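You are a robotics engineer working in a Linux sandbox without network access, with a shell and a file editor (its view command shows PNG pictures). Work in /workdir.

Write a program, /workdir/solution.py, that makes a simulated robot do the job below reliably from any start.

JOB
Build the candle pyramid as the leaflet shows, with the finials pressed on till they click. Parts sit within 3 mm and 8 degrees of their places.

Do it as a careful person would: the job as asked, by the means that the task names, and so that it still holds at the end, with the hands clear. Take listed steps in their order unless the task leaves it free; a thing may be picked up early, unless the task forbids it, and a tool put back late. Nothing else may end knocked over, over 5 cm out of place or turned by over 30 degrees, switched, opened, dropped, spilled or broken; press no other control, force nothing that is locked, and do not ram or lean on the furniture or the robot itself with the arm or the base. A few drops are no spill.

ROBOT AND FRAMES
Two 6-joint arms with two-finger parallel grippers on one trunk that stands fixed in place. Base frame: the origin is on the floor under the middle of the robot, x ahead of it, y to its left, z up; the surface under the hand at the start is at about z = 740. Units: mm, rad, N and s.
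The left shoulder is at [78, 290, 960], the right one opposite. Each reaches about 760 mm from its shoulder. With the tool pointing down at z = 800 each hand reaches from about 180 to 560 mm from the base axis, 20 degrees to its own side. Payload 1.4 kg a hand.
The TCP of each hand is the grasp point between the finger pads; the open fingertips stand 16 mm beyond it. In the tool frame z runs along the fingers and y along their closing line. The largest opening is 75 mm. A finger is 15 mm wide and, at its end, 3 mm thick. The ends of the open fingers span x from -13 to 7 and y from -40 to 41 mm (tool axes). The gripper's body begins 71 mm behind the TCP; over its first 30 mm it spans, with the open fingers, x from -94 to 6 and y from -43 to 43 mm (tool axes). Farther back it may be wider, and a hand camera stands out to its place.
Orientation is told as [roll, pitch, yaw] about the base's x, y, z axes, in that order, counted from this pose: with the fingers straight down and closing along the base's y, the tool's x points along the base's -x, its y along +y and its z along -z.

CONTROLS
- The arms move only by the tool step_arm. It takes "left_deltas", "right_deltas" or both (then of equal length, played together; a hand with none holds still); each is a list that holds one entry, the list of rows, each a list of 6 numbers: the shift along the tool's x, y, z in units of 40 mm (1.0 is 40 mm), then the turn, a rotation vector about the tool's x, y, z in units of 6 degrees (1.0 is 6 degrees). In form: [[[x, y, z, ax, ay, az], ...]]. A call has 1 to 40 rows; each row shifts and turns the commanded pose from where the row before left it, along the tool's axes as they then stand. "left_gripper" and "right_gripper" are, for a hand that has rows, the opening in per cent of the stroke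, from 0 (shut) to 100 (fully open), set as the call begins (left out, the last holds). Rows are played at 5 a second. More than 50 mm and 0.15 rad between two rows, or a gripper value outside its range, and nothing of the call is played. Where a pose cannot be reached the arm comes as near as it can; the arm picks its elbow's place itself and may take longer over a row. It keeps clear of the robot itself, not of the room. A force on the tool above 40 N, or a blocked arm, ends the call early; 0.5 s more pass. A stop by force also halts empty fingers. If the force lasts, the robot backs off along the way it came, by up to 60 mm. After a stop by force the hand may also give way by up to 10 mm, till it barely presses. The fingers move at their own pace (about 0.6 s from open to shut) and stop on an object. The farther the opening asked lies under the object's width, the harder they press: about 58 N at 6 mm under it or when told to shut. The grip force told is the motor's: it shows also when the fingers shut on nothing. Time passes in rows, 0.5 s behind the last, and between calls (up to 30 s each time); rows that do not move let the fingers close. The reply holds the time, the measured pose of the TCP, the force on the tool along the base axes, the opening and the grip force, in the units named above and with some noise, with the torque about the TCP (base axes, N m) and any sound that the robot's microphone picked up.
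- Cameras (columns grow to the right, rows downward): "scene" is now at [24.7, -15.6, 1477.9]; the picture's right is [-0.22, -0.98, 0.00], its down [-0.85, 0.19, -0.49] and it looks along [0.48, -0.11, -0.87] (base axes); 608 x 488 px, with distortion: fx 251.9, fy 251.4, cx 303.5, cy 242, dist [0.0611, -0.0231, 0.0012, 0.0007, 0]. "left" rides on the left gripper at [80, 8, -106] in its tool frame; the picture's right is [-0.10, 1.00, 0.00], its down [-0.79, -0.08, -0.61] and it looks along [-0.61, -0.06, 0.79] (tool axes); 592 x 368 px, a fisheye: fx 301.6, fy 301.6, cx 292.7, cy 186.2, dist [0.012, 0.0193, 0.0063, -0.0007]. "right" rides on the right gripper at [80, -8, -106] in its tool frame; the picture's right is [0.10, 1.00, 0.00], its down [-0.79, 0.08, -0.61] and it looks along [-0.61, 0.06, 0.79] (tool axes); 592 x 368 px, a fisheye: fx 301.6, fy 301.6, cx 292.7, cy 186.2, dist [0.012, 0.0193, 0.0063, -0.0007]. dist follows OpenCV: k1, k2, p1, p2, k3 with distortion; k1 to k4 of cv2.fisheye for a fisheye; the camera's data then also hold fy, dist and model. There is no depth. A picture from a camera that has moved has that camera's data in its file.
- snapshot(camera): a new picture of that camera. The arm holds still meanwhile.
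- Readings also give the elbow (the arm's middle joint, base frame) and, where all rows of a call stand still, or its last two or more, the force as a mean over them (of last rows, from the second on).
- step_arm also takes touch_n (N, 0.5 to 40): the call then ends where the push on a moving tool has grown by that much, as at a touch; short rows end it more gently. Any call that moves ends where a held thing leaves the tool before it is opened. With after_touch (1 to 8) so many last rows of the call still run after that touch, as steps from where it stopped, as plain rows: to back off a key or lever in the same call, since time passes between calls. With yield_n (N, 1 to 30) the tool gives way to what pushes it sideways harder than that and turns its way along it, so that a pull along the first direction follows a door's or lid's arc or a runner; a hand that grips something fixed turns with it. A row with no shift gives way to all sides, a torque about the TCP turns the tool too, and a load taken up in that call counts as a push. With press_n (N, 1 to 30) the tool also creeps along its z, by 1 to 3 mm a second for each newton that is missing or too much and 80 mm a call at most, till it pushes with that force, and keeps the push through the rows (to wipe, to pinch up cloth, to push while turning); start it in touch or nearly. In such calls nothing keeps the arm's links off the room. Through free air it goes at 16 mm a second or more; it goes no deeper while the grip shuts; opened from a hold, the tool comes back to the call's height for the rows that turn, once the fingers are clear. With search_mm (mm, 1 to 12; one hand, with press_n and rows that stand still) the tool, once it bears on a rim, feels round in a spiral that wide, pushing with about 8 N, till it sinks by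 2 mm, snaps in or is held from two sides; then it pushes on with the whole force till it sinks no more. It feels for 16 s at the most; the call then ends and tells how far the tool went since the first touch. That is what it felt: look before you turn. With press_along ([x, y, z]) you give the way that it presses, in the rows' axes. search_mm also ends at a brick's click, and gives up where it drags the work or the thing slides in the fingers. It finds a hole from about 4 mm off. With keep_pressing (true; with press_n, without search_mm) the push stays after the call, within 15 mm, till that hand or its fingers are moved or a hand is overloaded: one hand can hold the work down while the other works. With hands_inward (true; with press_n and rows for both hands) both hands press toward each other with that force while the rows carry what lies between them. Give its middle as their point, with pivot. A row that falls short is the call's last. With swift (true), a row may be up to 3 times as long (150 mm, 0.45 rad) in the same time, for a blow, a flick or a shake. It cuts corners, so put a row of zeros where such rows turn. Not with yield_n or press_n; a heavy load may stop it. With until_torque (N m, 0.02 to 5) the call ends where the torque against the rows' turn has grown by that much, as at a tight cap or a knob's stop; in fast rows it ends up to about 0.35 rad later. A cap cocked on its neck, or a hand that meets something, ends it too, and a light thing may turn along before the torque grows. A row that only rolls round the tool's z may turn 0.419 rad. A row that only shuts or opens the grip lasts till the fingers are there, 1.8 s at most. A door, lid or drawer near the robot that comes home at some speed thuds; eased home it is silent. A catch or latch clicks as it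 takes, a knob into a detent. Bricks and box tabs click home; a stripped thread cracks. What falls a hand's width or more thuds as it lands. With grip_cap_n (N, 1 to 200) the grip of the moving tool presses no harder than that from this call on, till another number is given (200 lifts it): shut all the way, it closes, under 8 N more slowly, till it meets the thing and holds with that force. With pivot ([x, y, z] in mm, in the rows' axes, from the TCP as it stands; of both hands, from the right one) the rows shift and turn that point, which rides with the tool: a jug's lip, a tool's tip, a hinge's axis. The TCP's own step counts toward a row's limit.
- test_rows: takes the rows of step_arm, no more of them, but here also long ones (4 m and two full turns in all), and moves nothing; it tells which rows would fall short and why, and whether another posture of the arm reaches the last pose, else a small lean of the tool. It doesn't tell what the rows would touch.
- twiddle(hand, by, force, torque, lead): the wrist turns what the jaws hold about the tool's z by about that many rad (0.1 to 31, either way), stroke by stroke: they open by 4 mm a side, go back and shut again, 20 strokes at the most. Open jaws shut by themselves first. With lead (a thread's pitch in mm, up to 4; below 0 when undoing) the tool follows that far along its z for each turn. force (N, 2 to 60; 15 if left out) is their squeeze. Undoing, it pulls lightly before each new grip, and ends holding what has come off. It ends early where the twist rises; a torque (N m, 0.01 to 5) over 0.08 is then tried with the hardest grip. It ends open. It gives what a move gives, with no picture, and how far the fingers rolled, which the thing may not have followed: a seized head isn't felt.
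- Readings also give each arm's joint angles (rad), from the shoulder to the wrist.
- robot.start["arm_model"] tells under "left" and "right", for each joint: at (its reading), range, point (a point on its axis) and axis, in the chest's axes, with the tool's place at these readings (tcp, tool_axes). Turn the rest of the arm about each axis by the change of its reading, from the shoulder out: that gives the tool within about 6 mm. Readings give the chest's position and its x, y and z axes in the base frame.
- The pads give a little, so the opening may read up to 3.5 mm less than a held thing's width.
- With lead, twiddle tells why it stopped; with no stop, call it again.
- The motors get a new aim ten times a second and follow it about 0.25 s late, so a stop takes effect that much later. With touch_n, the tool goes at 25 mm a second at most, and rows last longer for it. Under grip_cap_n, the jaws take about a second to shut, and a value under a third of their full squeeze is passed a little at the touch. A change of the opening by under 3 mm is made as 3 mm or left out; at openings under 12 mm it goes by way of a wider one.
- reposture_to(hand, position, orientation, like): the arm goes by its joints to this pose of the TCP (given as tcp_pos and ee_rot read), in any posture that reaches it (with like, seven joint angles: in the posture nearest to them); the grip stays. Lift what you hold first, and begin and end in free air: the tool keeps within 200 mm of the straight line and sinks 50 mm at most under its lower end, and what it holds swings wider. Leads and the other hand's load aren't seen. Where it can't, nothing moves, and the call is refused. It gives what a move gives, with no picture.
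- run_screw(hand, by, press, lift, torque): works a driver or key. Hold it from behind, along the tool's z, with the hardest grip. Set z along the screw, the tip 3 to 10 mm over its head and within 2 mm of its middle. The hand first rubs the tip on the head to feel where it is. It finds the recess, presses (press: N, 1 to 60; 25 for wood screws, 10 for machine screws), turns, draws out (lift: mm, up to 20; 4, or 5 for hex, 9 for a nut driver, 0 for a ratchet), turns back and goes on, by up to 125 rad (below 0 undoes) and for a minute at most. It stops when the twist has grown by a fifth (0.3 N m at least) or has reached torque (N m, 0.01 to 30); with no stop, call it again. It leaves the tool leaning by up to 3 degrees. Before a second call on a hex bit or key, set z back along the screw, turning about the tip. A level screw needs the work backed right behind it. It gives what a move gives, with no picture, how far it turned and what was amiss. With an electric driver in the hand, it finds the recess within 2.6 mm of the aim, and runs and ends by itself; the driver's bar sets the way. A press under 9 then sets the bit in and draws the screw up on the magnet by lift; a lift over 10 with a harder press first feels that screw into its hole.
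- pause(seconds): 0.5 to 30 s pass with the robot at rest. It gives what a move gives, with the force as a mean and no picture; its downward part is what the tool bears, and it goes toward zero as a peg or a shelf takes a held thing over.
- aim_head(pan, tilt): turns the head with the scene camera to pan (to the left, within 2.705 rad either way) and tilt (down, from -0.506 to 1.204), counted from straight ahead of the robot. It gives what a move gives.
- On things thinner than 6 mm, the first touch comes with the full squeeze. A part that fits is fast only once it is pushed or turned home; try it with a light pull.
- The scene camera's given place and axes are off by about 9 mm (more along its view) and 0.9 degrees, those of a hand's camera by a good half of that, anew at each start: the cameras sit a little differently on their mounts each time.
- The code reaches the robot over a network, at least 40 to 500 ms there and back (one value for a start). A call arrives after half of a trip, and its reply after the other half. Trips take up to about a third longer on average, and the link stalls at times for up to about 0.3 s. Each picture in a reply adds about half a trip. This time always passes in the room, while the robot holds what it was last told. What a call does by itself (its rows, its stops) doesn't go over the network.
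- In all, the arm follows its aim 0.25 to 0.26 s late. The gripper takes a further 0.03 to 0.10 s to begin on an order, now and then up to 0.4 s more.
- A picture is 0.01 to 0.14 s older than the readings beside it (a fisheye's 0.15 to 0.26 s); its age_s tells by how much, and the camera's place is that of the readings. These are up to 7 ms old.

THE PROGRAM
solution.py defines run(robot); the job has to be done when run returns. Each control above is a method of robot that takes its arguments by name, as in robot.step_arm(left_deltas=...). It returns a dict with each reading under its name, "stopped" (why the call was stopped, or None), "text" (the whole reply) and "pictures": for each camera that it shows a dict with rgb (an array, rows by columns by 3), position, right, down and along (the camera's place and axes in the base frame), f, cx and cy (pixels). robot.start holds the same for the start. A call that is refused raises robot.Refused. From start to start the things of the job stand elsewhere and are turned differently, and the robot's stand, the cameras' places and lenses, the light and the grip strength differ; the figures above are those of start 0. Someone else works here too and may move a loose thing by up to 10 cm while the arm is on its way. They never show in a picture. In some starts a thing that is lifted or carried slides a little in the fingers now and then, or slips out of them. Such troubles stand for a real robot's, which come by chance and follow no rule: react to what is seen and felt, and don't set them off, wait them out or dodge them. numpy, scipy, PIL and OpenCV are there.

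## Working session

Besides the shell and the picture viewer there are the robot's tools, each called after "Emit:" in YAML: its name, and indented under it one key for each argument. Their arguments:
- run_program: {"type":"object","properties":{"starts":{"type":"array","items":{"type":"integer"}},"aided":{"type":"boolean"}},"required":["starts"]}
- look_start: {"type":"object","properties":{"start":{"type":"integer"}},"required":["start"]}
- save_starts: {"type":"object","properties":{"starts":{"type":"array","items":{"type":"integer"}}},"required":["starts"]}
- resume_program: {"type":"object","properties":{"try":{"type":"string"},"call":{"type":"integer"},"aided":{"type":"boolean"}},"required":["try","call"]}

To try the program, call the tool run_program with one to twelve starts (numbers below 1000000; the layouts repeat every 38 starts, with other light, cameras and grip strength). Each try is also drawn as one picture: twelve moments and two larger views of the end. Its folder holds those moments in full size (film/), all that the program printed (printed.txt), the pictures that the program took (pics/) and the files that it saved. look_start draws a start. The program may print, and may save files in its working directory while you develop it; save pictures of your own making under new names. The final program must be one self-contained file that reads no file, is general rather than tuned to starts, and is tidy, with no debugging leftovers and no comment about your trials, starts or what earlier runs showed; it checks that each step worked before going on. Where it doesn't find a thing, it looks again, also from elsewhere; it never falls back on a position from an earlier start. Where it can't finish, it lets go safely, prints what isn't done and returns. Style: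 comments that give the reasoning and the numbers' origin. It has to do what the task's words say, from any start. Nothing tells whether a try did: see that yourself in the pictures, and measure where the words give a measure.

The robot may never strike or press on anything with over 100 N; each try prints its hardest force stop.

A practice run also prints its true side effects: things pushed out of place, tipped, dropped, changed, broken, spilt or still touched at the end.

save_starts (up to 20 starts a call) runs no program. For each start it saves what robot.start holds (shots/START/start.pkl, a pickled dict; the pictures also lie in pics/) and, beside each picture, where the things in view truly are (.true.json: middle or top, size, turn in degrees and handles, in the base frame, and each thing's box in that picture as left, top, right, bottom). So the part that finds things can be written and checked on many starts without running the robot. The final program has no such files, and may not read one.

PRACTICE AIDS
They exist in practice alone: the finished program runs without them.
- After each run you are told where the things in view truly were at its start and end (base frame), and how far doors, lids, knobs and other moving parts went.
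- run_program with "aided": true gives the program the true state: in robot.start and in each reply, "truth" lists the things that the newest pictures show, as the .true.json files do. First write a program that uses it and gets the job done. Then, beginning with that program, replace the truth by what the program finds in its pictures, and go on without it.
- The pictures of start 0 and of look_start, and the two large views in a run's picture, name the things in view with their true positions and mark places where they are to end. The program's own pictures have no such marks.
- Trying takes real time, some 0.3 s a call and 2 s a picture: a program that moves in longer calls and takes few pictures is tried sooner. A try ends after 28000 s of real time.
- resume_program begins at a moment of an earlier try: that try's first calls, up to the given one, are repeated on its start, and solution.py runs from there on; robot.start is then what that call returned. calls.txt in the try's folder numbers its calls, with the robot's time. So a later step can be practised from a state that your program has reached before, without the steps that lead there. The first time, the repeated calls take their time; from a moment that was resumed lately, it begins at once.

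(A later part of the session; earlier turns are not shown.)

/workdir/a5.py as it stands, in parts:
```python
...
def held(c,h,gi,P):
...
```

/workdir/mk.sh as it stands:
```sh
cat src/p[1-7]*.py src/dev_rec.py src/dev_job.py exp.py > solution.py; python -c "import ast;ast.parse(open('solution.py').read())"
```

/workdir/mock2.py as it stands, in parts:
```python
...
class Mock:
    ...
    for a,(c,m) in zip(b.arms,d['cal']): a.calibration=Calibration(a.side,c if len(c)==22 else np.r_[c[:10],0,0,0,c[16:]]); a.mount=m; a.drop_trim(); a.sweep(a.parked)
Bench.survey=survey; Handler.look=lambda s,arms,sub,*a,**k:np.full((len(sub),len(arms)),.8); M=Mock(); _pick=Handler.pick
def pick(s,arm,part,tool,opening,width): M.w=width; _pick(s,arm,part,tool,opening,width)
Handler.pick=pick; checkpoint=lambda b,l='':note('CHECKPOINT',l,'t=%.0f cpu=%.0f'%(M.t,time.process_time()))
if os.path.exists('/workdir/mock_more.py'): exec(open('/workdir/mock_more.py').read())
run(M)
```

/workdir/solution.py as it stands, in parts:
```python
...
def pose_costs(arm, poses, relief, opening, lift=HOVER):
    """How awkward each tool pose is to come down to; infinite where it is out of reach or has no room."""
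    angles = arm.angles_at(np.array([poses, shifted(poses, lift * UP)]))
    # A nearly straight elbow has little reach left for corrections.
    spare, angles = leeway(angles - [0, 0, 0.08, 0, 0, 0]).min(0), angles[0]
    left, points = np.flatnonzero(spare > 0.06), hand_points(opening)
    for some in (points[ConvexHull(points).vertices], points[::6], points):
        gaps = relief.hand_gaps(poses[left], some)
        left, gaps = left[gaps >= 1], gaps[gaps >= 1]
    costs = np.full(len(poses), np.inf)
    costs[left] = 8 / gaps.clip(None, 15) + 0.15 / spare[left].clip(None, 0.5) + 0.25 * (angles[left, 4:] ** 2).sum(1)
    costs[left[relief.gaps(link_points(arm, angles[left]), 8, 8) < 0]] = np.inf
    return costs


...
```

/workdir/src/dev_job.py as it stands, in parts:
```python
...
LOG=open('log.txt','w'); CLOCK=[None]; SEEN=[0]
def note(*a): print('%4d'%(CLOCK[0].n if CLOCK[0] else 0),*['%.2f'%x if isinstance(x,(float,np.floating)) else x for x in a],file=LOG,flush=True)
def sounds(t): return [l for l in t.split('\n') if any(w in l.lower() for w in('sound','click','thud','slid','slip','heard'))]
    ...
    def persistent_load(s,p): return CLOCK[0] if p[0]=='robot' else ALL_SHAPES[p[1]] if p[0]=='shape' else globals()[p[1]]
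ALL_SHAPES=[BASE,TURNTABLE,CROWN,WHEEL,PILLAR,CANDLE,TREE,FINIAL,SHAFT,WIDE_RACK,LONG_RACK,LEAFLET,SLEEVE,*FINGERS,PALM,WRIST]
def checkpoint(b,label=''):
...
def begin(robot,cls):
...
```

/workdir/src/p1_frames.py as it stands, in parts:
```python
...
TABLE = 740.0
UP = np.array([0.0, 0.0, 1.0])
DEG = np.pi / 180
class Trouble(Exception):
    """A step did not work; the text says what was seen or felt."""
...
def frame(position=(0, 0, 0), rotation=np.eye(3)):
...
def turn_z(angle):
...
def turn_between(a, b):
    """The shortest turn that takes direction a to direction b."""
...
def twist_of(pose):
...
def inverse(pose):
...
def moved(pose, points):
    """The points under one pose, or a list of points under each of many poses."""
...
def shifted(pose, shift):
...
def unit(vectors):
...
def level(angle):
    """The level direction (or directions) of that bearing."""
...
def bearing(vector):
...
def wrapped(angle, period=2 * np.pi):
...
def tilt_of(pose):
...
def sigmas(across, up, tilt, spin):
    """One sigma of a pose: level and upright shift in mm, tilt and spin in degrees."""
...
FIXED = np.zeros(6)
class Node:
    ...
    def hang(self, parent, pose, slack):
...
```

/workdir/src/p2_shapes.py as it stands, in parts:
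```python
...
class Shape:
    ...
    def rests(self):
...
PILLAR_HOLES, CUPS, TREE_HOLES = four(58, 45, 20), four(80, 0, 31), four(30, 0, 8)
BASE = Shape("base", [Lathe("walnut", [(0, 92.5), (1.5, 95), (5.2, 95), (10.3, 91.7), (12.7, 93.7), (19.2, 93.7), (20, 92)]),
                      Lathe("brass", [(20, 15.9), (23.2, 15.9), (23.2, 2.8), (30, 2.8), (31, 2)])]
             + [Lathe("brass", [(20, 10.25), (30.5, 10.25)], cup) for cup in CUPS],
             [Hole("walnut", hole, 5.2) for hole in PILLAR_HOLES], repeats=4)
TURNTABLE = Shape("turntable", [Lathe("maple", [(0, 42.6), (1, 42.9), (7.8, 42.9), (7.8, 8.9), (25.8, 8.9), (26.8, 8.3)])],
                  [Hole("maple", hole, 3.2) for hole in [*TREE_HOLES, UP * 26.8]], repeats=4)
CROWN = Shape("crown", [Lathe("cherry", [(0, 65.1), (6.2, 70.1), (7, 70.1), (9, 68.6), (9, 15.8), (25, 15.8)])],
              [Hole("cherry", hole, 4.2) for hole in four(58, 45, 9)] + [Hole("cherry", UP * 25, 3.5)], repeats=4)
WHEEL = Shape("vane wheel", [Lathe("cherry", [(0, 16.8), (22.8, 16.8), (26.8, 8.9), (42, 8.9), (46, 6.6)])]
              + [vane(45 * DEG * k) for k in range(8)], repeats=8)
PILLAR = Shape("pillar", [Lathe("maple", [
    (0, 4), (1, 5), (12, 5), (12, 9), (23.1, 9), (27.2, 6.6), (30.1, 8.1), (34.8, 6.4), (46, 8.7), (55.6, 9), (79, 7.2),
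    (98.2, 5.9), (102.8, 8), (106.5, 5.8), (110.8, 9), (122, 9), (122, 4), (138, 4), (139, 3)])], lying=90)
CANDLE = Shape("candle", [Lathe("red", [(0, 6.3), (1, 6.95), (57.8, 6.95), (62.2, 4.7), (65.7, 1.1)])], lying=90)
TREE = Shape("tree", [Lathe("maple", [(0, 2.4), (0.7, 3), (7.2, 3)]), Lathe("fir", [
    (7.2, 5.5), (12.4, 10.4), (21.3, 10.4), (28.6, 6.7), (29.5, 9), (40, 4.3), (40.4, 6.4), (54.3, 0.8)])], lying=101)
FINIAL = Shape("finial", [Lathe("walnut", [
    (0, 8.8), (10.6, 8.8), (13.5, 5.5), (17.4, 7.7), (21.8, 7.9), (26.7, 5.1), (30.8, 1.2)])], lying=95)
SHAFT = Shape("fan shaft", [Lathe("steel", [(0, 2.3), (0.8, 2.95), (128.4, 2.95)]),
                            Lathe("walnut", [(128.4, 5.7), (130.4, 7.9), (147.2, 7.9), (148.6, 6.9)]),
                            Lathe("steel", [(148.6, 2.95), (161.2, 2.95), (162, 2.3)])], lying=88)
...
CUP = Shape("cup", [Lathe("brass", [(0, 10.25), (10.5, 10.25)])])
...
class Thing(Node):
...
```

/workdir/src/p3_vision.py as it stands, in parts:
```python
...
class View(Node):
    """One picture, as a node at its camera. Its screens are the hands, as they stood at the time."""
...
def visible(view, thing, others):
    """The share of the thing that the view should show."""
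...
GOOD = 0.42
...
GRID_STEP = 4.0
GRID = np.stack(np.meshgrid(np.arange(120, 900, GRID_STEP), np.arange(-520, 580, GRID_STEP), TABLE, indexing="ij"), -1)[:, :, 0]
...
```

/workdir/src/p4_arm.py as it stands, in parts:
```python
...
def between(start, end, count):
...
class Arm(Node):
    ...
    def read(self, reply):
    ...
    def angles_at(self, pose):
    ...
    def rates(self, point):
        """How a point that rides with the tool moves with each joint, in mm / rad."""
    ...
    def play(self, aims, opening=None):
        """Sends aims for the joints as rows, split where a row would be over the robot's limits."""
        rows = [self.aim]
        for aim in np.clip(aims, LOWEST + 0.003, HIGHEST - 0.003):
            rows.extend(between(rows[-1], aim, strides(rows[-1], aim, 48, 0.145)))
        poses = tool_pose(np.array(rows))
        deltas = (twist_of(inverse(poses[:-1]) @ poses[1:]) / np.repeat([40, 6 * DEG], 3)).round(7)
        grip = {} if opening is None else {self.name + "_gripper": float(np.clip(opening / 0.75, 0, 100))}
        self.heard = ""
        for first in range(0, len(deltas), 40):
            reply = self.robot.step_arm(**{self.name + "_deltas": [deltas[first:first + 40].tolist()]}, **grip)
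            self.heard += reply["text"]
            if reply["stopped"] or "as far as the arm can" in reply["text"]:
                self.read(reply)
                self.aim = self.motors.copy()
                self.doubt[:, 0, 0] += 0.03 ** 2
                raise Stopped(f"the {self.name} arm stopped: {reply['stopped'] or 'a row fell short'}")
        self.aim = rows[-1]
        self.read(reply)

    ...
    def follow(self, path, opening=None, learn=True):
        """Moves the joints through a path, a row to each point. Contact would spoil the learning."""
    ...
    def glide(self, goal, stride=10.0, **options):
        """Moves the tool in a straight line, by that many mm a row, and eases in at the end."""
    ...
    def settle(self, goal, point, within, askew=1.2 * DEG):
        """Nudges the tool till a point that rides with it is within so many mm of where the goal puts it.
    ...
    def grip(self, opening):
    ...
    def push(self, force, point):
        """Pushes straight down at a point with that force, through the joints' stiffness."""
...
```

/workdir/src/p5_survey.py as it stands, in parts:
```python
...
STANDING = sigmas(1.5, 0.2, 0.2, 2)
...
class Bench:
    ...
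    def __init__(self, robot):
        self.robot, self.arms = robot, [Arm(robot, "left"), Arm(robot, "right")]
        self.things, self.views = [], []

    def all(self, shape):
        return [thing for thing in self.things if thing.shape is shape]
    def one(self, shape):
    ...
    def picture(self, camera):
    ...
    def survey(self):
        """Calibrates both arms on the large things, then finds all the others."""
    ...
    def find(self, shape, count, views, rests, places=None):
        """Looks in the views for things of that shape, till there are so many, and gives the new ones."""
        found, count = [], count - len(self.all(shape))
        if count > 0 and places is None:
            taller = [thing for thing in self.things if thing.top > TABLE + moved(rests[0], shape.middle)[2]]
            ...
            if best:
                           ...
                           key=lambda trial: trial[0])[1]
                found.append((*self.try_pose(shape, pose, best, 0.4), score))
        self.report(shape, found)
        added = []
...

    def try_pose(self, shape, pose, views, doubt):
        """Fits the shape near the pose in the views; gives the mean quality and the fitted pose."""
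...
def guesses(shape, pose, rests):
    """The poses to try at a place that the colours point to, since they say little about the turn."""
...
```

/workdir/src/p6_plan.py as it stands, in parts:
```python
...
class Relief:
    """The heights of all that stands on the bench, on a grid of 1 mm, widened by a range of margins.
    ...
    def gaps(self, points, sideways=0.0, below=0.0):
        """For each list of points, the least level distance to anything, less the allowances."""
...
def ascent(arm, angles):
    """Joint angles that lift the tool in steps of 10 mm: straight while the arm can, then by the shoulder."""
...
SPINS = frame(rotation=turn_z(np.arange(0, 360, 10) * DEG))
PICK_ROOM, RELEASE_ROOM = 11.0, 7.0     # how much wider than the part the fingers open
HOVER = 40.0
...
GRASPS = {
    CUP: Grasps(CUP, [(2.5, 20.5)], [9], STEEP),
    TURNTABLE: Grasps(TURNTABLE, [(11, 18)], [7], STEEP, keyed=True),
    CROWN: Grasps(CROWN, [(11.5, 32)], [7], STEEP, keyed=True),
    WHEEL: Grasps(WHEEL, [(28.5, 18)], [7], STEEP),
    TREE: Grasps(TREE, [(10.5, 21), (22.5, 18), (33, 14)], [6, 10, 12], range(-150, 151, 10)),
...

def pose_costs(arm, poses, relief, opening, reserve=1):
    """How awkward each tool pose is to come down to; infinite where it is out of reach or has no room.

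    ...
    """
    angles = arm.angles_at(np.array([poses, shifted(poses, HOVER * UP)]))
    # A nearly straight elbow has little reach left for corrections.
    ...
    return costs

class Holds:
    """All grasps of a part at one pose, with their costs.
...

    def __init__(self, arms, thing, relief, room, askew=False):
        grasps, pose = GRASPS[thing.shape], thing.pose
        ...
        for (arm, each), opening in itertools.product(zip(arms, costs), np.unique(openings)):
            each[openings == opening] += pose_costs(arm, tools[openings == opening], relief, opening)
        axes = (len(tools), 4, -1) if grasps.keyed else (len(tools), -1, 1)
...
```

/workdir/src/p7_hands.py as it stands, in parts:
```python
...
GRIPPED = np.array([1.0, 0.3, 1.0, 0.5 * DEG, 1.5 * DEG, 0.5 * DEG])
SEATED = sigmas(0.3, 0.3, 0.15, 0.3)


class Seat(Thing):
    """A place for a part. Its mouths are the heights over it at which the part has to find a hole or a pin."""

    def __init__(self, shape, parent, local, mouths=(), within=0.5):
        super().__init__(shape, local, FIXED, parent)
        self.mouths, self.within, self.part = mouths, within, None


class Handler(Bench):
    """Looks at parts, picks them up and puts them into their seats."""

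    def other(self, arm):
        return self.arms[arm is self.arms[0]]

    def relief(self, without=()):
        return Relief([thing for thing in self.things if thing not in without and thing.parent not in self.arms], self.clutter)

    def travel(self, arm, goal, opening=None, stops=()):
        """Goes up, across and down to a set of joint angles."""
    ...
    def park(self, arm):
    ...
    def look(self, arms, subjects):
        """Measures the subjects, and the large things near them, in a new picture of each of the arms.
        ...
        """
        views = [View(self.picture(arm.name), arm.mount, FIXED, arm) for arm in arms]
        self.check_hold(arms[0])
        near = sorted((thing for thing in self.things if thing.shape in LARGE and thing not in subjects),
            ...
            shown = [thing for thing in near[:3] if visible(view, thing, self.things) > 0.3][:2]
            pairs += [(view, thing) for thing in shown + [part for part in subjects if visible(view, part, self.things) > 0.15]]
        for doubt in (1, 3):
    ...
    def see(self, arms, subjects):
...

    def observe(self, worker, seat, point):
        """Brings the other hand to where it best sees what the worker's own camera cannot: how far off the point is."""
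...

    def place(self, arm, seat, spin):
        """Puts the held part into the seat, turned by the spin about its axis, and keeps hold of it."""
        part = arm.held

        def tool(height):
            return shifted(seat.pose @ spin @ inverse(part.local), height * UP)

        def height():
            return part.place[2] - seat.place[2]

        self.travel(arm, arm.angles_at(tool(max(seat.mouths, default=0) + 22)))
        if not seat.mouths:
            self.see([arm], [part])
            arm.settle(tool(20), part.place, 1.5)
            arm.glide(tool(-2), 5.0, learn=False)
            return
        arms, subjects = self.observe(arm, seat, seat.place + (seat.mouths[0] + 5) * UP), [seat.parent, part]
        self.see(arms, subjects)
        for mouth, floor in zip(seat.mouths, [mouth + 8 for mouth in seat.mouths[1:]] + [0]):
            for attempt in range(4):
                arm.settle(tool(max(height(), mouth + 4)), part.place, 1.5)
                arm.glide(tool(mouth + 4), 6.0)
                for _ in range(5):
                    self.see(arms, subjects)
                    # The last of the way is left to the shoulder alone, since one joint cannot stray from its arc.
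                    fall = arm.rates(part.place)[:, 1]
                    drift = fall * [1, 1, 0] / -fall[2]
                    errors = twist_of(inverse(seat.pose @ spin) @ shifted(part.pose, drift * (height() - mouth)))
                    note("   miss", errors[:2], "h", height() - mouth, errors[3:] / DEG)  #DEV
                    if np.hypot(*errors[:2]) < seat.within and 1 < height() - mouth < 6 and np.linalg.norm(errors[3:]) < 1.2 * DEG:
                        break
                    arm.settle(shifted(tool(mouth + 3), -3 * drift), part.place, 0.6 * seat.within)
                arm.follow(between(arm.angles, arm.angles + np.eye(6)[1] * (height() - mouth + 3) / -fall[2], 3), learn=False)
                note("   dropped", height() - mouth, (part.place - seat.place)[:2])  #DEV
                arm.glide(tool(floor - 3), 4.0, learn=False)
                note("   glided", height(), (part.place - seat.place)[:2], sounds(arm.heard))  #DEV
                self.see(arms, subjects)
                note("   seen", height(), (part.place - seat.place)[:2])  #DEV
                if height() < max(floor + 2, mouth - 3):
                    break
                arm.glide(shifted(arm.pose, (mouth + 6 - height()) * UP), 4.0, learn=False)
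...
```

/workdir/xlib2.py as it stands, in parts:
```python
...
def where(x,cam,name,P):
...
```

```bash
cd /workdir && python - <<'E'
p='src/p7_hands.py'; s=open(p).read()
a=s.index('class Seat'); b=s.index('class Handler')
s=s[:a]+'''class Seat(Thing):
    """A place for a part. Its mouths are the heights over it at which the part has to find a hole or a pin."""

    def __init__(self, shape, parent, local, mouths=()):
        super().__init__(shape, local, FIXED, parent)
        self.mouths = mouths
        self.holds, self.rest = None, 0.0 if mouths else np.inf     # the grasps here, the cost of the way on

    def has(self, part, within):
        return np.linalg.norm(part.middle - self.middle) < within and tilt_of(part.pose) < 2 * within * DEG


'''+s[b:]
s=s.replace('''    def relief(self, without=()):
        return Relief([thing for thing in self.things if thing not in without and thing.parent not in self.arms], self.clutter)

    def travel(self, arm, goal, opening=None, stops=()):''','''    def relief(self, without=(), besides=()):
        things = [thing for thing in self.things if thing not in without and thing.parent not in self.arms]
        return Relief([*things, *besides], self.clutter)

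    def travel(self, arm, goal, opening=None):''')
s=s.replace('''        views = [View(self.picture(arm.name), arm.mount, FIXED, arm) for arm in arms]
''','''        views = self.views = [View(self.picture(arm.name), arm.mount, FIXED, arm) for arm in arms]
''').replace("if visible(view, part, self.things) > 0.15]]","if visible(view, part, self.things) > 0.05]]")
a=s.index('    def pick('); b=s.index('    def observe')
s=s[:a]+'''    def identify(self, arm, part):
        """Makes sure from close by that the part lies as it was thought to. Small ones are easily mistaken."""
        middle, axis = part.middle, part.pose[:3, 2]
        quality, pose = np.nan_to_num(self.look([arm], [part])[0, 0]), part.pose
        self.things.remove(part)
        if part.shape.reach < 35 or quality < GOOD:
            trials = [self.try_pose(part.shape, guess, self.views, 1.0) for guess in guesses(part.shape, pose, part.shape.rests())]
            quality, pose = max([(quality + 0.05, pose)] + trials, key=lambda trial: trial[0])
        if quality < GOOD + 0.05:
            self.mirages.append(middle)
            raise Trouble(f"the {part.shape.name} is not where it was seen")
        part.hang(part.parent, pose, part.slack)
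        self.things.append(part)
        if np.linalg.norm(part.middle - middle) > 8 or pose[:3, 2] @ axis < np.cos(15 * DEG):
            raise Trouble(f"the {part.shape.name} lies otherwise than it seemed")

    def grasp(self, arm, part, tool, opening, width):
        """Grips the part with the tool at that pose, as it is relative to the part."""
        offset, axis = shifted(tool, -part.middle), part.pose[:3, 2]
        self.park(self.other(arm))
        self.travel(arm, arm.angles_at(shifted(tool, HOVER * UP)), opening)
        self.identify(arm, part)

        def goal(height):
            swing = wrapped(bearing(part.pose[:3, 2]) - bearing(axis)) * (axis[2] < 0.6)
            return frame(part.middle + height * UP, turn_z(swing)) @ offset

        arm.settle(goal(HOVER), arm.place, 2.0)
        arm.glide(goal(0.5))
        self.see([arm], [part])
        arm.settle(goal(0), arm.place, 1.2)
        note("   at grasp", arm.place - goal(0)[:3, 3])  #DEV
        arm.grip(0)
        note("   opening", arm.opening, width, twist_of(inverse(arm.pose) @ part.pose)[:3])  #DEV
        if not width - 5.5 < arm.opening < width + 2:
            shut = arm.opening
            arm.grip(opening)
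            raise Trouble(f"the fingers shut to {shut:.0f} mm on the {part.shape.name}")

    def take(self, arm, part):
        """Counts the gripped part as held. The pads have brought its axis into their middle plane."""
        local = inverse(arm.pose) @ part.pose
        crossing = local[:3, 3] + local[:3, 2] * (local[:3, 2] @ (9 * UP - local[:3, 3]))
        local = frame(crossing * [1, 0, 1], turn_between(local[:3, 2], unit(local[:3, 2] * [1, 0, 1]))) @ shifted(local, -crossing)
        part.hang(arm, arm.pose @ local, GRIPPED)
        arm.held, arm.grip_width = part, arm.opening

    def lift(self, arm):
        arm.glide(shifted(arm.pose, 30 * UP), 6.0, learn=False)
        self.see([arm], [arm.held])

'''+s[b:]
a=s.index('    def place(')
s=s[:a]+'''    def place(self, arm, seat, spin):
        """Puts the held part into the seat, turned by the spin about its axis; gives the arms that watch it."""
        part = arm.held

        def tool(height):
            return shifted(seat.pose @ spin @ inverse(part.local), height * UP)

        def height():
            return part.place[2] - seat.place[2]

        self.travel(arm, arm.angles_at(tool(max(seat.mouths, default=0) + 22)))
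        if not seat.mouths:
            self.see([arm], [part])
            arm.settle(tool(20), part.place, 1.5)
            arm.glide(tool(-2), 5.0, learn=False)
            return [arm]
        arms, subjects = self.observe(arm, seat, seat.place + (seat.mouths[0] + 5) * UP), [seat.parent, part]
        self.see(arms, subjects)
        # The crown meets four tenons at once and the shaft two holes, so these two have to be straighter.
        askew = (0.5 if part.shape in (CROWN, SHAFT) else 1.2) * DEG
        for mouth, floor in zip(seat.mouths, [mouth + 8 for mouth in seat.mouths[1:]] + [0]):
            for attempt in range(4):
                if np.isinf(pose_costs(arm, tool(0)[None], self.relief(), arm.opening + 2, 0)[0]):
                    raise Trouble(f"the {part.shape.name} has slid in the fingers")
                arm.settle(tool(max(height(), mouth + 4)), part.place, 1.5, askew)
                arm.glide(tool(mouth + 4), 6.0)
                for _ in range(5):
                    self.see(arms, subjects)
                    # The last of the way is left to the shoulder alone, since one joint cannot stray from its arc.
                    fall = arm.rates(part.place)[:, 1]
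                    drift = fall * [1, 1, 0] / -fall[2]
                    errors = twist_of(inverse(seat.pose @ spin) @ shifted(part.pose, drift * (height() - mouth)))
                    note("   miss", errors[:2], "h", height() - mouth, errors[3:] / DEG)  #DEV
                    if np.hypot(*errors[:2]) < AIM and 0.5 < height() - mouth < 6 and np.linalg.norm(errors[3:]) < 1.3 * askew:
                        break
                    arm.settle(shifted(tool(mouth + 3), -3 * drift), part.place, 0.6 * AIM, askew)
                arm.follow(between(arm.angles, arm.angles + np.eye(6)[1] * (height() - mouth + 4) / -fall[2], 3), learn=False)
                note("   dropped", height() - mouth, (part.place - seat.place)[:2], sounds(arm.heard))  #DEV
                arm.glide(tool(floor - 3), 4.0, learn=False)
                note("   glided", height(), (part.place - seat.place)[:2], sounds(arm.heard))  #DEV
                self.look(arms, subjects)
                note("   seen", height(), (part.place - seat.place)[:2])  #DEV
                if height() < max(floor + 2, mouth - 3):
                    break
                arm.glide(shifted(arm.pose, (mouth + 6 - height()) * UP), 4.0, learn=False)
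            else:
                raise Trouble(f"the {part.shape.name} does not go in")
        return arms

    def press(self, arm):
        """Presses the held finial down ever harder till it clicks; tells whether it did."""
        try:
            for force in range(8, 37, 4):
                if "click" not in arm.heard:
                    arm.push(force, arm.held.place)
                    note("   push", force, arm.held.place, sounds(arm.heard))  #DEV
        except Stopped as stop:
            note("   push", stop)  #DEV
            pass
        arm.follow([arm.angles], learn=False)
        return "click" in arm.heard

    def release(self, arm):
        if arm.held:
            arm.held.hang(None, arm.held.pose, sigmas(1, 1, 1.5, 1))
        arm.held = None
        arm.follow([arm.angles], learn=False)
        arm.grip(arm.opening + 2 + RELEASE_ROOM)
        arm.follow(ascent(arm, arm.angles)[1:4])


'''
open(p,'w').write(s)
p='src/p4_arm.py'; s=open(p).read()
s=s.replace('''        self.heard = ""
        for first''','''        for first''').replace('''self.heard += reply["text"]''','''self.heard += reply["text"].lower()''')
open(p,'w').write(s)
p='src/p5_survey.py'; s=open(p).read()
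s=s.replace('''        self.things, self.views = [], []
''','''        self.things, self.views = [], []
        self.mirages = []       # where a closer look did not show a part
''')
s=s.replace('''                found.append((*self.try_pose(shape, pose, best, 0.4), score))
''','''                score -= 0.2 * sum(np.linalg.norm(thing.middle - mirage) < 15 for mirage in self.mirages)
                found.append((*self.try_pose(shape, pose, best, 0.4), score))
''')
open(p,'w').write(s)
E
cat > src/p8_job.py <<'E'
# ---------------------------------------------------------------- the job

# The leaflet's steps after the base: the part, what carries it, where on that its foot goes, and the mouths.
STEPS = [(TURNTABLE, BASE, [23.2 * UP], [7.8]),
         (TREE, TURNTABLE, TREE_HOLES - 7.4 * UP, [7.2]),
         (PILLAR, BASE, PILLAR_HOLES - 12 * UP, [12]),
         (CANDLE, BASE, CUPS - 10 * UP, [9.5]),
         (CROWN, BASE, [130 * UP], [17]),
         (FINIAL, PILLAR, [131 * UP], [8]),
         (SHAFT, CROWN, [-95 * UP], [120, 15]),
         (WHEEL, SHAFT, [148.6 * UP], [13.4])]
REGRASP = 5.0       # the cost of setting a part down and taking it anew
AWKWARD = 7.0       # a grasp that costs more is worth avoiding


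def seats_on(things, step):
    shape, carrier, feet, mouths = step
    seats = [Seat(shape, thing, frame(foot), mouths) for thing in things if thing.shape is carrier for foot in feet]
    return sorted(seats, key=lambda seat: -seat.place[0])   # far ones first, while the way to them is free


def pyramid_on(base, steps):
    """The base with the seats of all parts that these steps put on it."""
    things = [base]
    for step in steps:
        things += seats_on(things, step)
    return things


class Builder(Handler):
    def build(self):
        if not self.things:  #DEV
            self.survey()
            checkpoint(self, "survey")  #DEV
        if not self.one(TURNTABLE).parent:  #DEV
            self.persist(self.set_base)
        for number, step in enumerate(STEPS):
            if not self.open_seats(step): continue  #DEV
            self.persist(lambda: self.clear_behind(number))
            while self.open_seats(step):
                self.persist(lambda: self.fill(self.open_seats(step)[0]))
                checkpoint(self, step[0].name)  #DEV
        for arm in self.arms:
            self.park(arm)

    def persist(self, action):
        """Does the action, and after trouble looks around and tries anew."""
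        for attempt in range(7):
            known = len(self.things)
            try:
                return action()
            except Trouble as trouble:
                print(f"Trouble: {trouble}.")
                note("TROUBLE", trouble); trouble_hook(self)  #DEV
                self.back_off()
                if len(self.things) < known or attempt % 2:
                    self.take_stock()
        raise Trouble("too many tries have failed")

    def back_off(self):
        for arm in sorted(self.arms, key=lambda arm: (arm.held is not None, -arm.opening)):
            self.park(arm)

    def take_stock(self):
        raise NotImplementedError

    def open_seats(self, step):
        self.one(step[1])
        return [seat for seat in seats_on(self.things, step)
                if not any(part.parent is seat.parent and seat.has(part, 5) for part in self.all(seat.shape))]

    def set_base(self):
        """Slides and turns the base by one of its cups, if need be, so that all seats can be got at."""
        base = self.one(BASE)
        others, whole = self.relief([base]), self.relief()
        cups = [Holds(self.arms, Thing(CUP, frame(cup - 11 * UP), FIXED, base), whole, PICK_ROOM) for cup in CUPS]
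        tools = np.array([holds.tools for holds in cups]).reshape(-1, 4, 4)
        costs = np.stack([holds.costs for holds in cups], 1).reshape(2, -1)
        shifts = [(0, 0, 0)] + [length * level(way * DEG) for length in (22, 45, 90) for way in (90, 135, 180, 225, 270)]
        moves = [(np.linalg.norm(shift) / 45 + (spin / 28) ** 2, np.array(shift), spin * DEG)
                 for shift in shifts for spin in (0, -14, 14, -28, 28, -42, 42)]
        best = np.inf, None
        for effort, shift, spin in sorted(moves, key=lambda move: move[0]):
            effort = (effort > 0) + effort / 2
            if effort + 3 > best[0]:
                break
            shares = np.linspace(0.25, 1, 4)
            ways = frame(base.place + shares[:, None] * shift, turn_z(shares * spin)) @ frame(-base.place)
            if shift.any() and others.gaps(moved(ways @ base.pose, BASE.skin), below=1.0).min() < 6:
                continue
            cost = effort + self.hardest_seat(Thing(BASE, ways[-1] @ base.pose, FIXED), best[0] - effort)
            if cost < best[0]:
                drags = costs.copy()
                for (arm, each), way in itertools.product(zip(self.arms, drags), ways[1::2]):
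                    each[each < np.inf] += pose_costs(arm, way @ tools[each < np.inf], others, 32)
                if drags.min() < np.inf:
                    best = cost, effort and (ways[-1], *np.unravel_index(drags.argmin(), drags.shape))
                    note("  base move", shift, spin / DEG, cost - effort, drags.min())  #DEV
        if best[1]:
            way, arm, tool = best[1][0], self.arms[best[1][1]], tools[best[1][2]]
            self.grasp(arm, base, tool, 20.5 + PICK_ROOM, 20.5)
            local = inverse(arm.pose) @ base.pose
            arm.glide(way @ arm.pose, 5.0, learn=False)
            base.hang(None, frame([*(arm.pose @ local)[:2, 3], TABLE], turn_z(bearing((arm.pose @ local)[:3, 0]))), sigmas(4, 0.2, 0.2, 4))
            self.release(arm)
            self.identify(arm, base)
            base.slack = STANDING.copy()
            note("  base now", base.place, bearing(base.pose[:3, 0]) / DEG)  #DEV

    def foresee(self, base, number, without=(), besides=()):
        """The relief as it will be when the step of that number begins."""
        used = [BASE] + [step[0] for step in STEPS[:number]]
        return self.relief([*without, *(thing for thing in self.things if thing.shape in used)],
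                           [*besides, *pyramid_on(base, STEPS[:number])])

    def hardest_seat(self, base, limit):
        """The cost of the seat that is hardest to get at on a base in that place, or any cost over the limit."""
        worst = 0.0
        for number in (3, 5, 1, 2, 6, 7):   # the likeliest to be hard come first
            relief = self.foresee(base, number)
            for seat in seats_on(pyramid_on(base, STEPS[:number]), STEPS[number]):
                worst = max(worst, Holds(self.arms, seat, relief, RELEASE_ROOM).costs.min())
                if worst >= limit:
                    return worst
        return worst

    def clear_behind(self, now):
        """Brings parts of later steps out from where the growing pyramid would shut them in."""
        base = self.one(BASE)
        for number in range(max(now + 1, 4), len(STEPS)):
            for part in self.all(STEPS[number][0]):
                later = self.foresee(base, number, [part])
                cost = Holds(self.arms, part, later, PICK_ROOM, True).costs.min()
                if cost > AWKWARD and Holds(self.arms, part, self.relief([part]), PICK_ROOM, True).costs.min() < cost - REGRASP:
                    seat = seats_on(pyramid_on(base, STEPS[:number]), STEPS[number])[-1]
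                    seat.holds = Holds(self.arms, seat, later, RELEASE_ROOM)
                    stations = self.stations(seat, self.relief([part], pyramid_on(base, STEPS[:number])))
                    note("CLEAR", part.shape.name, part.middle, cost)  #DEV
                    self.fetch(*self.best_pick([part], stations)[1:])
                    self.deliver(stations)

    def fill(self, seat):
        """Brings a part to the seat, by way of places on the bench if no one grasp will do."""
        for _ in range(5):
            relief, places = self.relief(), [seat]
            stuck = [part for part in self.all(seat.shape) if part.parent is None and seat.has(part, 30)]
            seat.holds = Holds(self.arms, seat, self.relief(stuck), RELEASE_ROOM)
            if not any(arm.held for arm in self.arms):
                parts = stuck or [part for part in self.all(seat.shape) if part.parent is None]
                cost, *pick = self.best_pick(parts, places)
                if cost > 2 * AWKWARD:
                    places += self.stations(seat, relief)
                    cost, *pick = self.best_pick(parts, places)
                note("FETCH", seat.shape.name, "for", seat.place, "cost", cost)  #DEV
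                self.fetch(*pick)
            if len(places) == 1 and self.best_place(places)[0] > 3 * AWKWARD:
                places += self.stations(seat, relief)
            if self.deliver(places):
                return
        raise Trouble(f"the {seat.shape.name} does not come to sit")

    def stations(self, seat, relief):
        """Free places on the bench, each with the cost of getting a part from there to the seat."""
        shape = seat.shape
        stations = [Seat(shape, None, frame(spot, turn_z(spin * DEG)) @ rest) for spot in self.free_spots(relief, shape.reach + 10)
                    for rest in shape.rests() for spin in (range(0, 360, 45) if tilt_of(rest) else [0])]
        for station in stations:
            station.holds = Holds(self.arms, station, relief, PICK_ROOM)
        for _ in range(3):
            onward = np.min([place.holds.least + place.rest for place in [seat] + stations], 0)
            for station in stations:
                tippy = shape in (TREE, PILLAR, SHAFT) and not tilt_of(station.pose)
                station.rest = REGRASP * (1 + 3 * tippy) + (station.holds.costs + onward).min()
        return stations

    def free_spots(self, relief, radius):
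        """The roomiest spots within easy reach of the left arm, of the right one and of both."""
        heights = relief.layers[0][tuple(np.moveaxis(GRID[..., :2] - relief.CORNER, -1, 0).astype(int))]
        bench = ndimage.binary_fill_holes(ndimage.binary_closing(self.bare, iterations=3))
        room, headroom = (GRID_STEP * ndimage.distance_transform_edt(free) for free in (bench & (heights == 0), heights < 60))
        stretch = [(np.abs(np.linalg.norm((GRID - arm.calibration.root)[..., :2], axis=2) - 390) - 40).clip(0) for arm in self.arms]
        merits, spots = np.where(room > radius, room.clip(None, radius + 35) + 0.3 * headroom.clip(None, 160), -np.inf), []
        for penalty in [np.maximum(*stretch), *stretch] * 2:
            if merits.max() > -np.inf:
                spots.append(GRID.reshape(-1, 3)[np.argmax(merits - 0.5 * penalty)])
                merits[np.linalg.norm(GRID - spots[-1], axis=2) < 80] = -np.inf
        return spots

    def best_pick(self, parts, places):
        """The cheapest way to take one of the parts to one of the places."""
        picks = [(np.inf, None, None, None)]
        onward = np.min([place.holds.least + place.rest for place in places] or [np.inf], 0)
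        for part in parts:
            holds = Holds(self.arms, part, self.relief([part]), PICK_ROOM, True)
            costs = holds.costs + onward
            picks.append((costs.min(), part, holds, np.unravel_index(costs.argmin(), costs.shape)))
        return min(picks, key=lambda pick: pick[0])

    def fetch(self, part, holds, choice):
        if part is None:
            raise Trouble("no part for this step can be got at")
        arm = self.arms[choice[0]]
        note("  pick", part.middle, "tilt %.0f" % (tilt_of(part.pose) / DEG), arm.name, holds.costs[choice], holds.tools[choice[1:]][:3, 2])  #DEV
        self.grasp(arm, part, holds.tools[choice[1:]], holds.openings[choice[1:]], GRASPS[part.shape].widths[choice[1]])
        self.take(arm, part)
        self.lift(arm)

    def best_place(self, places):
        """The cheapest of the places for the part as it sits in the hand, with the spin to give it there."""
        arm, relief, choices = self.arms[self.arms[0].held is None], self.relief(), []
        for place in places:
            spins = SPINS[::9] if GRASPS[place.shape].keyed else SPINS
            tools = place.pose @ spins @ inverse(arm.held.local)
            costs = pose_costs(arm, tools, relief, arm.opening + 2 + RELEASE_ROOM, 0) + 25 * tools[:, 2, 1] ** 2 + place.rest
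            choices.append((costs.min(), arm, place, spins[costs.argmin()]))
        return min(choices, key=lambda choice: choice[0])

    def deliver(self, places):
        """Puts the held part down in the best of the places; tells whether it now sits in the pyramid."""
        cost, arm, seat, spin = self.best_place(places)
        part, arm.heard = arm.held, ""
        note("  deliver", "SEAT" if seat.mouths else "station", seat.middle, cost - seat.rest, (seat.pose @ spin @ inverse(part.local))[:3, 2])  #DEV
        if np.isinf(cost):
            raise Trouble(f"there is no place for the {part.shape.name}")
        arms = self.place(arm, seat, spin)
        home = bool(seat.mouths) and (part.shape is not FINIAL or self.press(arm))
        self.release(arm)
        if home:
            self.look(arms, [seat.parent, part])
            note("RESULT", part.middle - seat.middle, tilt_of(part.pose) / DEG)  #DEV
            if seat.has(part, 2.2):
                part.hang(seat.parent, seat.pose, SEATED)
        self.park(self.other(arm))
        return part.parent is not None


E
cat > exp.py <<'E'
def trouble_hook(b):
    if os.path.exists('/workdir/tmp/stop_on_trouble'): traceback.print_exc(file=LOG); raise RuntimeError('stop')
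def run(robot):
    b=begin(robot,Builder)
    try: b.build(); note('DONE')
    except Exception: traceback.print_exc(file=LOG,chain=False); LOG.flush()
E
sed -i 's/p\[1-7\]/p[1-8]/' mk.sh; sed -i 's/\*FINGERS,PALM,WRIST\]/*FINGERS,PALM,WRIST,CUP]/; s/^def sounds(t): return \[l for l in t.split(.\\n.) if/def sounds(t): return [l[:90] for l in dict.fromkeys(t.split("\\n")) if/' src/dev_job.py
python - <<'E'
s=open('/workdir/mock2.py').read()
a=s.index('Bench.survey=survey'); b=s.index("if os.path.exists('/workdir/mock_more")
s=s[:a]+'''Bench.survey=survey; Handler.look=lambda s,arms,sub,*a,**k:np.full((len(sub),len(arms)),.8); M=Mock(); _pick=Handler.grasp; Handler.identify=lambda *a:None
def pick(s,arm,part,tool,opening,width): M.w=width; _pick(s,arm,part,tool,opening,width)
Handler.grasp=pick; checkpoint=lambda b,l='':note('CHECKPOINT',l,'t=%.0f cpu=%.0f'%(M.t,time.process_time())); _place=Handler.place; _rel=Handler.release; LAST=[None]
def place(s,arm,seat,spin): LAST[0]=seat.pose@spin; return _place(s,arm,seat,spin)
def release(s,arm):
    p=arm.held; _rel(s,arm)
    if p: p.local=LAST[0]
Handler.place=place; Handler.release=release
'''+s[b:]
open('/workdir/mock2.py','w').write(s)
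E
touch tmp/stop_on_trouble; bash mk.sh; time python mock2.py 0; grep -v '^....    ' tmp/m0/log.txt | cut -c1-170
```

```text
   2 CHECKPOINT survey t=8 cpu=2
   2   base move [0 0 0] 28.00 5.40 5.37
   2   base move [0 0 0] -42.00 2.80 5.44
  12   base now [579.83 -48.91 740.  ] -40.66
  12 FETCH turntable for [579.83 -48.91 763.2 ] cost 2.73
  12   pick [ 416.44 -307.25  753.4 ] tilt 0 right 1.39 [ 0.52 -0.23 -0.82]
  21   deliver SEAT [579.83 -48.91 776.6 ] 1.26 [ 0.44  0.36 -0.82]
Traceback (most recent call last):
  File "/workdir/solution.py", line 1997, in run
    try: b.build(); note('DONE')
  File "/workdir/solution.py", line 1746, in build
    self.persist(lambda: self.fill(self.open_seats(step)[0]))
    ~~~~~~~~~~~~^^^^^^^^^^^^^^^^^^^^^^^^^^^^^^^^^^^^^^^^^^^^^
  File "/workdir/solution.py", line 1756, in persist
    return action()
  File "/workdir/solution.py", line 1746, in <lambda>
    self.persist(lambda: self.fill(self.open_seats(step)[0]))
  File "/workdir/solution.py", line 1863, in fill
    if self.deliver(places):
       ~~~~~~~~~~~~^^^^^^^^
  File "/workdir/solution.py", line 1930, in deliver
    arms = self.place(arm, seat, spin)
  File "/workdir/mock2.py", line 36, in place
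    def place(s,arm,seat,spin): LAST[0]=seat.pose@spin; return _place(s,arm,seat,spin)
  File "/workdir/solution.py", line 1668, in place
    if np.hypot(*errors[:2]) < AIM and 0.5 < height() - mouth < 6 and np.linalg.norm(errors[3:]) < 1.3 * askew:
NameError: name 'AIM' is not defined. Did you mean: 'Arm'?
real	0m6.903s
user	0m5.857s
sys	0m0.362s
```

```bash
cd /workdir && sed -i 's/^SEATED = sigmas(0.3, 0.3, 0.15, 0.3)/&\nAIM = 0.5   # how well a part is lined up before it goes down; the chamfers catch about twice that/' src/p7_hands.py; bash mk.sh; time python mock2.py 0; grep -v '^....    ' tmp/m0/log.txt | grep -v 'RESULT\|CHECKP' | cut -c1-170
```

```text
Trouble: the right arm does not reach.
   2   base move [0 0 0] 28.00 5.40 5.37
   2   base move [0 0 0] -42.00 2.80 5.44
  12   base now [579.83 -48.91 740.  ] -40.66
  12 FETCH turntable for [579.83 -48.91 763.2 ] cost 2.73
  12   pick [ 416.44 -307.25  753.4 ] tilt 0 right 1.39 [ 0.52 -0.23 -0.82]
  21   deliver SEAT [579.83 -48.91 776.6 ] 1.26 [ 0.44  0.36 -0.82]
  36 FETCH tree for [602.59 -68.45 763.8 ] cost 3.25
  36   pick [ 469.09 -200.19  767.15] tilt 0 left 1.54 [ 0.26 -0.72 -0.64]
  45   deliver SEAT [602.59 -68.45 790.95] 1.56 [ 0.58 -0.5  -0.64]
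  58 FETCH tree for [599.38 -26.15 763.8 ] cost 4.43
  58   pick [409.25   6.53 767.14] tilt 0 right 1.61 [ 0.6   0.22 -0.77]
  66   deliver SEAT [599.38 -26.15 790.95] 2.74 [ 0.61  0.21 -0.77]
  79 FETCH tree for [560.28 -71.66 763.8 ] cost 4.93
  79   pick [ 309.19 -151.67  767.14] tilt 0 right 3.12 [ 0.57 -0.31 -0.76]
  88   deliver SEAT [560.28 -71.66 790.95] 1.25 [ 0.5   0.41 -0.77]
 101 FETCH tree for [557.07 -29.36 763.8 ] cost 6.05
 101   pick [458.27  83.99 767.22] tilt 0 left 4.29 [-0.11 -0.63 -0.76]
 110   deliver SEAT [557.07 -29.36 790.95] 1.47 [ 0.6  -0.23 -0.77]
 124 FETCH pillar for [637.66 -44.52 748.  ] cost 2.77
 124   pick [396.35  79.17 822.43] tilt 0 right 1.37 [ 0.53  0.55 -0.64]
 131   deliver SEAT [637.66 -44.52 817.5 ] 1.27 [ 0.67  0.38 -0.64]
 147 FETCH pillar for [ 584.22 -106.74  748.  ] cost 2.59
 147   pick [391.95 126.73 822.58] tilt 0 right 1.30 [ 0.39  0.51 -0.77]
 153   deliver SEAT [ 584.22 -106.74  817.5 ] 1.23 [ 0.61  0.21 -0.76]
 165 FETCH pillar for [575.44   8.93 748.  ] cost 2.65
 165   pick [383.24 222.6  822.55] tilt 1 left 1.30 [ 0.61 -0.18 -0.77]
 173   deliver SEAT [575.44   8.93 817.5 ] 1.29 [ 0.55 -0.33 -0.77]
 189 FETCH pillar for [522.  -53.3 748. ] cost 2.59
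 189   pick [387.69 174.99 822.53] tilt 0 right 1.30 [ 0.33  0.55 -0.77]
 198   deliver SEAT [522.  -53.3 817.5] 1.23 [ 0.56  0.31 -0.77]
 212 FETCH candle for [ 640.52 -101.03  761.  ] cost 4.75
 212   pick [342.63  74.52 776.85] tilt 0 right 1.96 [ 0.56  0.66 -0.5 ]
 221   deliver SEAT [ 640.59 -101.1   793.85] 2.07 [ 0.3   0.81 -0.5 ]
 235 FETCH candle for [631.95  11.78 761.  ] cost 3.83
 235   pick [338.   122.42 776.93] tilt 0 left 1.79 [ 0.87 -0.   -0.5 ]
 244   deliver SEAT [632.03  11.72 793.85] 1.83 [ 0.42 -0.75 -0.51]
 259 FETCH candle for [ 527.71 -109.59  761.  ] cost 2.72
 259   pick [333.51 169.72 776.9 ] tilt 0 right 1.30 [ 0.32  0.56 -0.77]
 266   deliver SEAT [ 527.78 -109.66  793.85] 1.32 [ 0.64  0.1  -0.76]
 279 FETCH candle for [519.14   3.22 761.  ] cost 2.70
 279   pick [329.44 218.22 776.91] tilt 0 left 1.28 [ 0.49 -0.09 -0.87]
 287   deliver SEAT [519.22   3.15 793.85] 1.40 [ 0.49 -0.09 -0.87]
 304 FETCH crown for [579.83 -48.91 870.  ] cost 2.77
 304   pick [ 579.62 -240.03  752.51] tilt 1 right 1.38 [ 0.64 -0.12 -0.76]
 311   deliver SEAT [579.83 -48.91 882.5 ] 1.27 [ 0.5   0.41 -0.77]
 324 FETCH finial for [637.66 -44.52 879.  ] cost 5.91
 324   pick [ 327.89 -266.23  748.43] tilt 95 right 3.24 [ 0.38 -0.33 -0.87]
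 332   deliver SEAT [637.66 -44.52 894.4 ] 1.73 [ 0.7   0.58 -0.42]
 346 FETCH finial for [ 584.22 -106.74  879.  ] cost 6.81
 346   pick [ 328.44 -349.1   748.41] tilt 95 right 4.29 [ 0.22  0.27 -0.94]
 354   deliver SEAT [ 584.22 -106.74  894.4 ] 1.77 [ 0.97 -0.03 -0.26]
 369 FETCH finial for [575.44   8.93 879.  ] cost 7.96
 369   pick [ 305.19 -116.16  748.39] tilt 95 left 4.55 [-0. -0. -1.]
 379   deliver SEAT [575.44   8.93 894.4 ] 2.31 [ 0.31 -0.95  0.09]
 391 FETCH finial for [522.  -53.3 879. ] cost 15.51
 391   pick [ 564.98 -344.84  748.38] tilt 95 right 2.66 [ 0.29 -0.19 -0.94]
 398   deliver station [ 468.   -308.    748.43] 1.40 [ 0.24  0.24 -0.94]
 405 FETCH finial for [522.  -53.3 879. ] cost 5.09
 405   pick [ 468.   -308.    748.43] tilt 95 right 2.60 [-0.24 -0.24 -0.94]
 411   deliver SEAT [522.  -53.3 894.4] 1.72 [ 0.75  0.61 -0.26]
 424 FETCH fan shaft for [579.83 -48.91 775.  ] cost 2.66
 424   pick [ 354.41 -184.44  824.95] tilt 0 right 1.31 [ 0.6   0.23 -0.77]
 433   deliver SEAT [579.87 -48.94 856.  ] 1.29 [ 0.56  0.31 -0.77]
 463 TROUBLE the right arm does not reach
Traceback (most recent call last):
  File "/workdir/solution.py", line 1757, in persist
    return action()
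  File "/workdir/solution.py", line 1747, in <lambda>
    self.persist(lambda: self.fill(self.open_seats(step)[0]))
  File "/workdir/solution.py", line 1864, in fill
    if self.deliver(places):
       ~~~~~~~~~~~~^^^^^^^^
  File "/workdir/solution.py", line 1931, in deliver
    arms = self.place(arm, seat, spin)
  File "/workdir/mock2.py", line 36, in place
    def place(s,arm,seat,spin): LAST[0]=seat.pose@spin; return _place(s,arm,seat,spin)
  File "/workdir/solution.py", line 1661, in place
    arm.glide(tool(mouth + 4), 6.0)
    ~~~~~~~~~^^^^^^^^^^^^^^^^^^^^^^
  File "/workdir/solution.py", line 983, in glide
    raise Trouble(f"the {self.name} arm does not reach")
Trouble: the right arm does not reach
Traceback (most recent call last):
  File "/workdir/solution.py", line 1998, in run
    try: b.build(); note('DONE')
  File "/workdir/solution.py", line 1747, in build
    self.persist(lambda: self.fill(self.open_seats(step)[0]))
    ~~~~~~~~~~~~^^^^^^^^^^^^^^^^^^^^^^^^^^^^^^^^^^^^^^^^^^^^^
  File "/workdir/solution.py", line 1760, in persist
    note("TROUBLE", trouble); trouble_hook(self)  #DEV
  File "/workdir/solution.py", line 1995, in trouble_hook
    if os.path.exists('/workdir/tmp/stop_on_trouble'): traceback.print_exc(file=LOG); raise RuntimeError('stop')
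RuntimeError: stop
real	0m36.050s
user	0m33.963s
sys	0m0.889s
```

```bash
cd /workdir && python - <<'E'
def sub(p,*pairs):
    s=open(p).read()
    for a,b in pairs:
        assert a in s,a
        s=s.replace(a,b)
    open(p,'w').write(s)
sub('src/p6_plan.py',("def pose_costs(arm, poses, relief, opening, reserve=1):","def pose_costs(arm, poses, relief, opening, lift=HOVER, reserve=1):"),
 ("shifted(poses, HOVER * UP)]","shifted(poses, lift * UP)]"),
 ("def __init__(self, arms, thing, relief, room, askew=False):","def __init__(self, arms, thing, relief, room, askew=False, lift=HOVER):"),
 ("tools[openings == opening], relief, opening)","tools[openings == opening], relief, opening, lift)"))
sub('src/p7_hands.py',("        self.mouths = mouths\n","        self.mouths, self.lift = mouths, max(mouths, default=0) + 22\n"),
 ("tool(max(seat.mouths, default=0) + 22)","tool(seat.lift)"),("arm.opening + 2, 0)[0]","arm.opening + 2, 0, 0)[0]"),
 ('''    def has(self''','''    def find_holds(self, arms, relief):
        self.holds = Holds(arms, self, relief, RELEASE_ROOM if self.mouths else PICK_ROOM, lift=max(self.lift, HOVER))
        return self.holds

    def has(self'''))
sub('src/p8_job.py',("Holds(self.arms, seat, relief, RELEASE_ROOM).costs.min()","seat.find_holds(self.arms, relief).costs.min()"),
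 ("seat.holds = Holds(self.arms, seat, later, RELEASE_ROOM)","seat.find_holds(self.arms, later)"),
 ("seat.holds = Holds(self.arms, seat, self.relief(stuck), RELEASE_ROOM)","seat.find_holds(self.arms, self.relief(stuck))"),
 ("station.holds = Holds(self.arms, station, relief, PICK_ROOM)","station.find_holds(self.arms, relief)"),
 ("arm.opening + 2 + RELEASE_ROOM, 0)","arm.opening + 2 + RELEASE_ROOM, place.lift, 0)"))
E
cat > ed.py <<'E'
def sub(p,*pairs):
    p='/workdir/src/'+[f for f in __import__('os').listdir('/workdir/src') if f.startswith(p)][0] if '/' not in p else p
    s=open(p).read()
    for a,b in pairs:
        assert a in s,a
        s=s.replace(a,b)
    open(p,'w').write(s)
def swap(p,start,end,new):
    p='/workdir/src/'+[f for f in __import__('os').listdir('/workdir/src') if f.startswith(p)][0]
    s=open(p).read(); a=s.index(start); b=s.index(end,a) if end else len(s)
    open(p,'w').write(s[:a]+new+s[b:])
E
bash mk.sh; time python mock2.py 0; grep -v '^....    ' tmp/m0/log.txt | tail -8 | cut -c1-170
```

```text
 459 RESULT [0.01 0.04 0.  ] 0.00
 460 CHECKPOINT fan shaft t=1251 cpu=34
 460 FETCH vane wheel for [579.83 -48.91 923.6 ] cost 2.98
 460   pick [602.74 164.41 763.  ] tilt 0 left 1.46 [ 0.81 -0.13 -0.57]
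 466   deliver SEAT [579.83 -48.91 946.6 ] 1.29 [ 0.7  -0.42 -0.57]
 479 RESULT [ 0. -0.  0.] 0.00
 480 CHECKPOINT vane wheel t=1308 cpu=35
 482 DONE
real	0m36.563s
user	0m34.440s
sys	0m0.934s
```

Emit:
run_program:
  starts: [0]
  aided: true

```text
start 0: the program ran to its end; ended at 144 s after 57 calls; force stops 0; side effects: none; picture: runs/025_start0/film.png
truly, at the start (base frame, mm): pyramid base middle [585.0, -49.0, 755.0], turned -89.0 degrees; maple turntable middle [421.0, -306.0, 753.0], turned -14.0 degrees; cherry crown middle [585.0, -240.0, 752.0], turned -90.0 degrees; fan shaft middle [358.0, -184.0, 825.0], turned -90.0 degrees; vane wheel middle [608.0, 164.0, 763.0], turned -79.0 degrees; maple pillar middle [388.0, 221.0, 822.0], turned -85.0 degrees; turned tree middle [413.0, 6.0, 767.0], turned -91.0 degrees; red candle middle [334.0, 217.0, 780.0], turned -85.0 degrees; maple pillar middle [392.0, 174.0, 822.0], turned -85.0 degrees; turned tree middle [462.0, 83.0, 767.0], turned -58.0 degrees; red candle middle [338.0, 169.0, 780.0], turned -85.0 degrees; maple pillar middle [396.0, 126.0, 822.0], turned -85.0 degrees; turned tree middle [314.0, -151.0, 767.0], turned 135.0 degrees; red candle middle [342.0, 121.0, 780.0], turned -85.0 degrees; maple pillar middle [400.0, 78.0, 822.0], turned -85.0 degrees; turned tree middle [473.0, -200.0, 767.0], turned 84.0 degrees
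truly, at the end (base frame, mm): pyramid base middle [577.0, -41.0, 755.0], turned -121.0 degrees; maple turntable middle [421.0, -306.0, 753.0], turned -14.0 degrees; cherry crown middle [585.0, -240.0, 752.0], turned -90.0 degrees; fan shaft middle [358.0, -184.0, 825.0], turned -90.0 degrees; vane wheel middle [608.0, 164.0, 763.0], turned -79.0 degrees; maple pillar middle [388.0, 221.0, 822.0], turned -85.0 degrees; turned tree middle [413.0, 6.0, 767.0], turned -91.0 degrees; red candle middle [334.0, 217.0, 780.0], turned -85.0 degrees; maple pillar middle [392.0, 174.0, 822.0], turned -85.0 degrees; turned tree middle [462.0, 83.0, 767.0], turned -58.0 degrees; red candle middle [338.0, 169.0, 780.0], turned -85.0 degrees; maple pillar middle [396.0, 126.0, 822.0], turned -85.0 degrees; turned tree middle [314.0, -151.0, 767.0], turned 135.0 degrees; red candle middle [342.0, 121.0, 780.0], turned -85.0 degrees; maple pillar middle [400.0, 78.0, 822.0], turned -85.0 degrees; turned tree middle [473.0, -200.0, 767.0], turned 84.0 degrees
Trouble: the base lies otherwise than it seemed.
```

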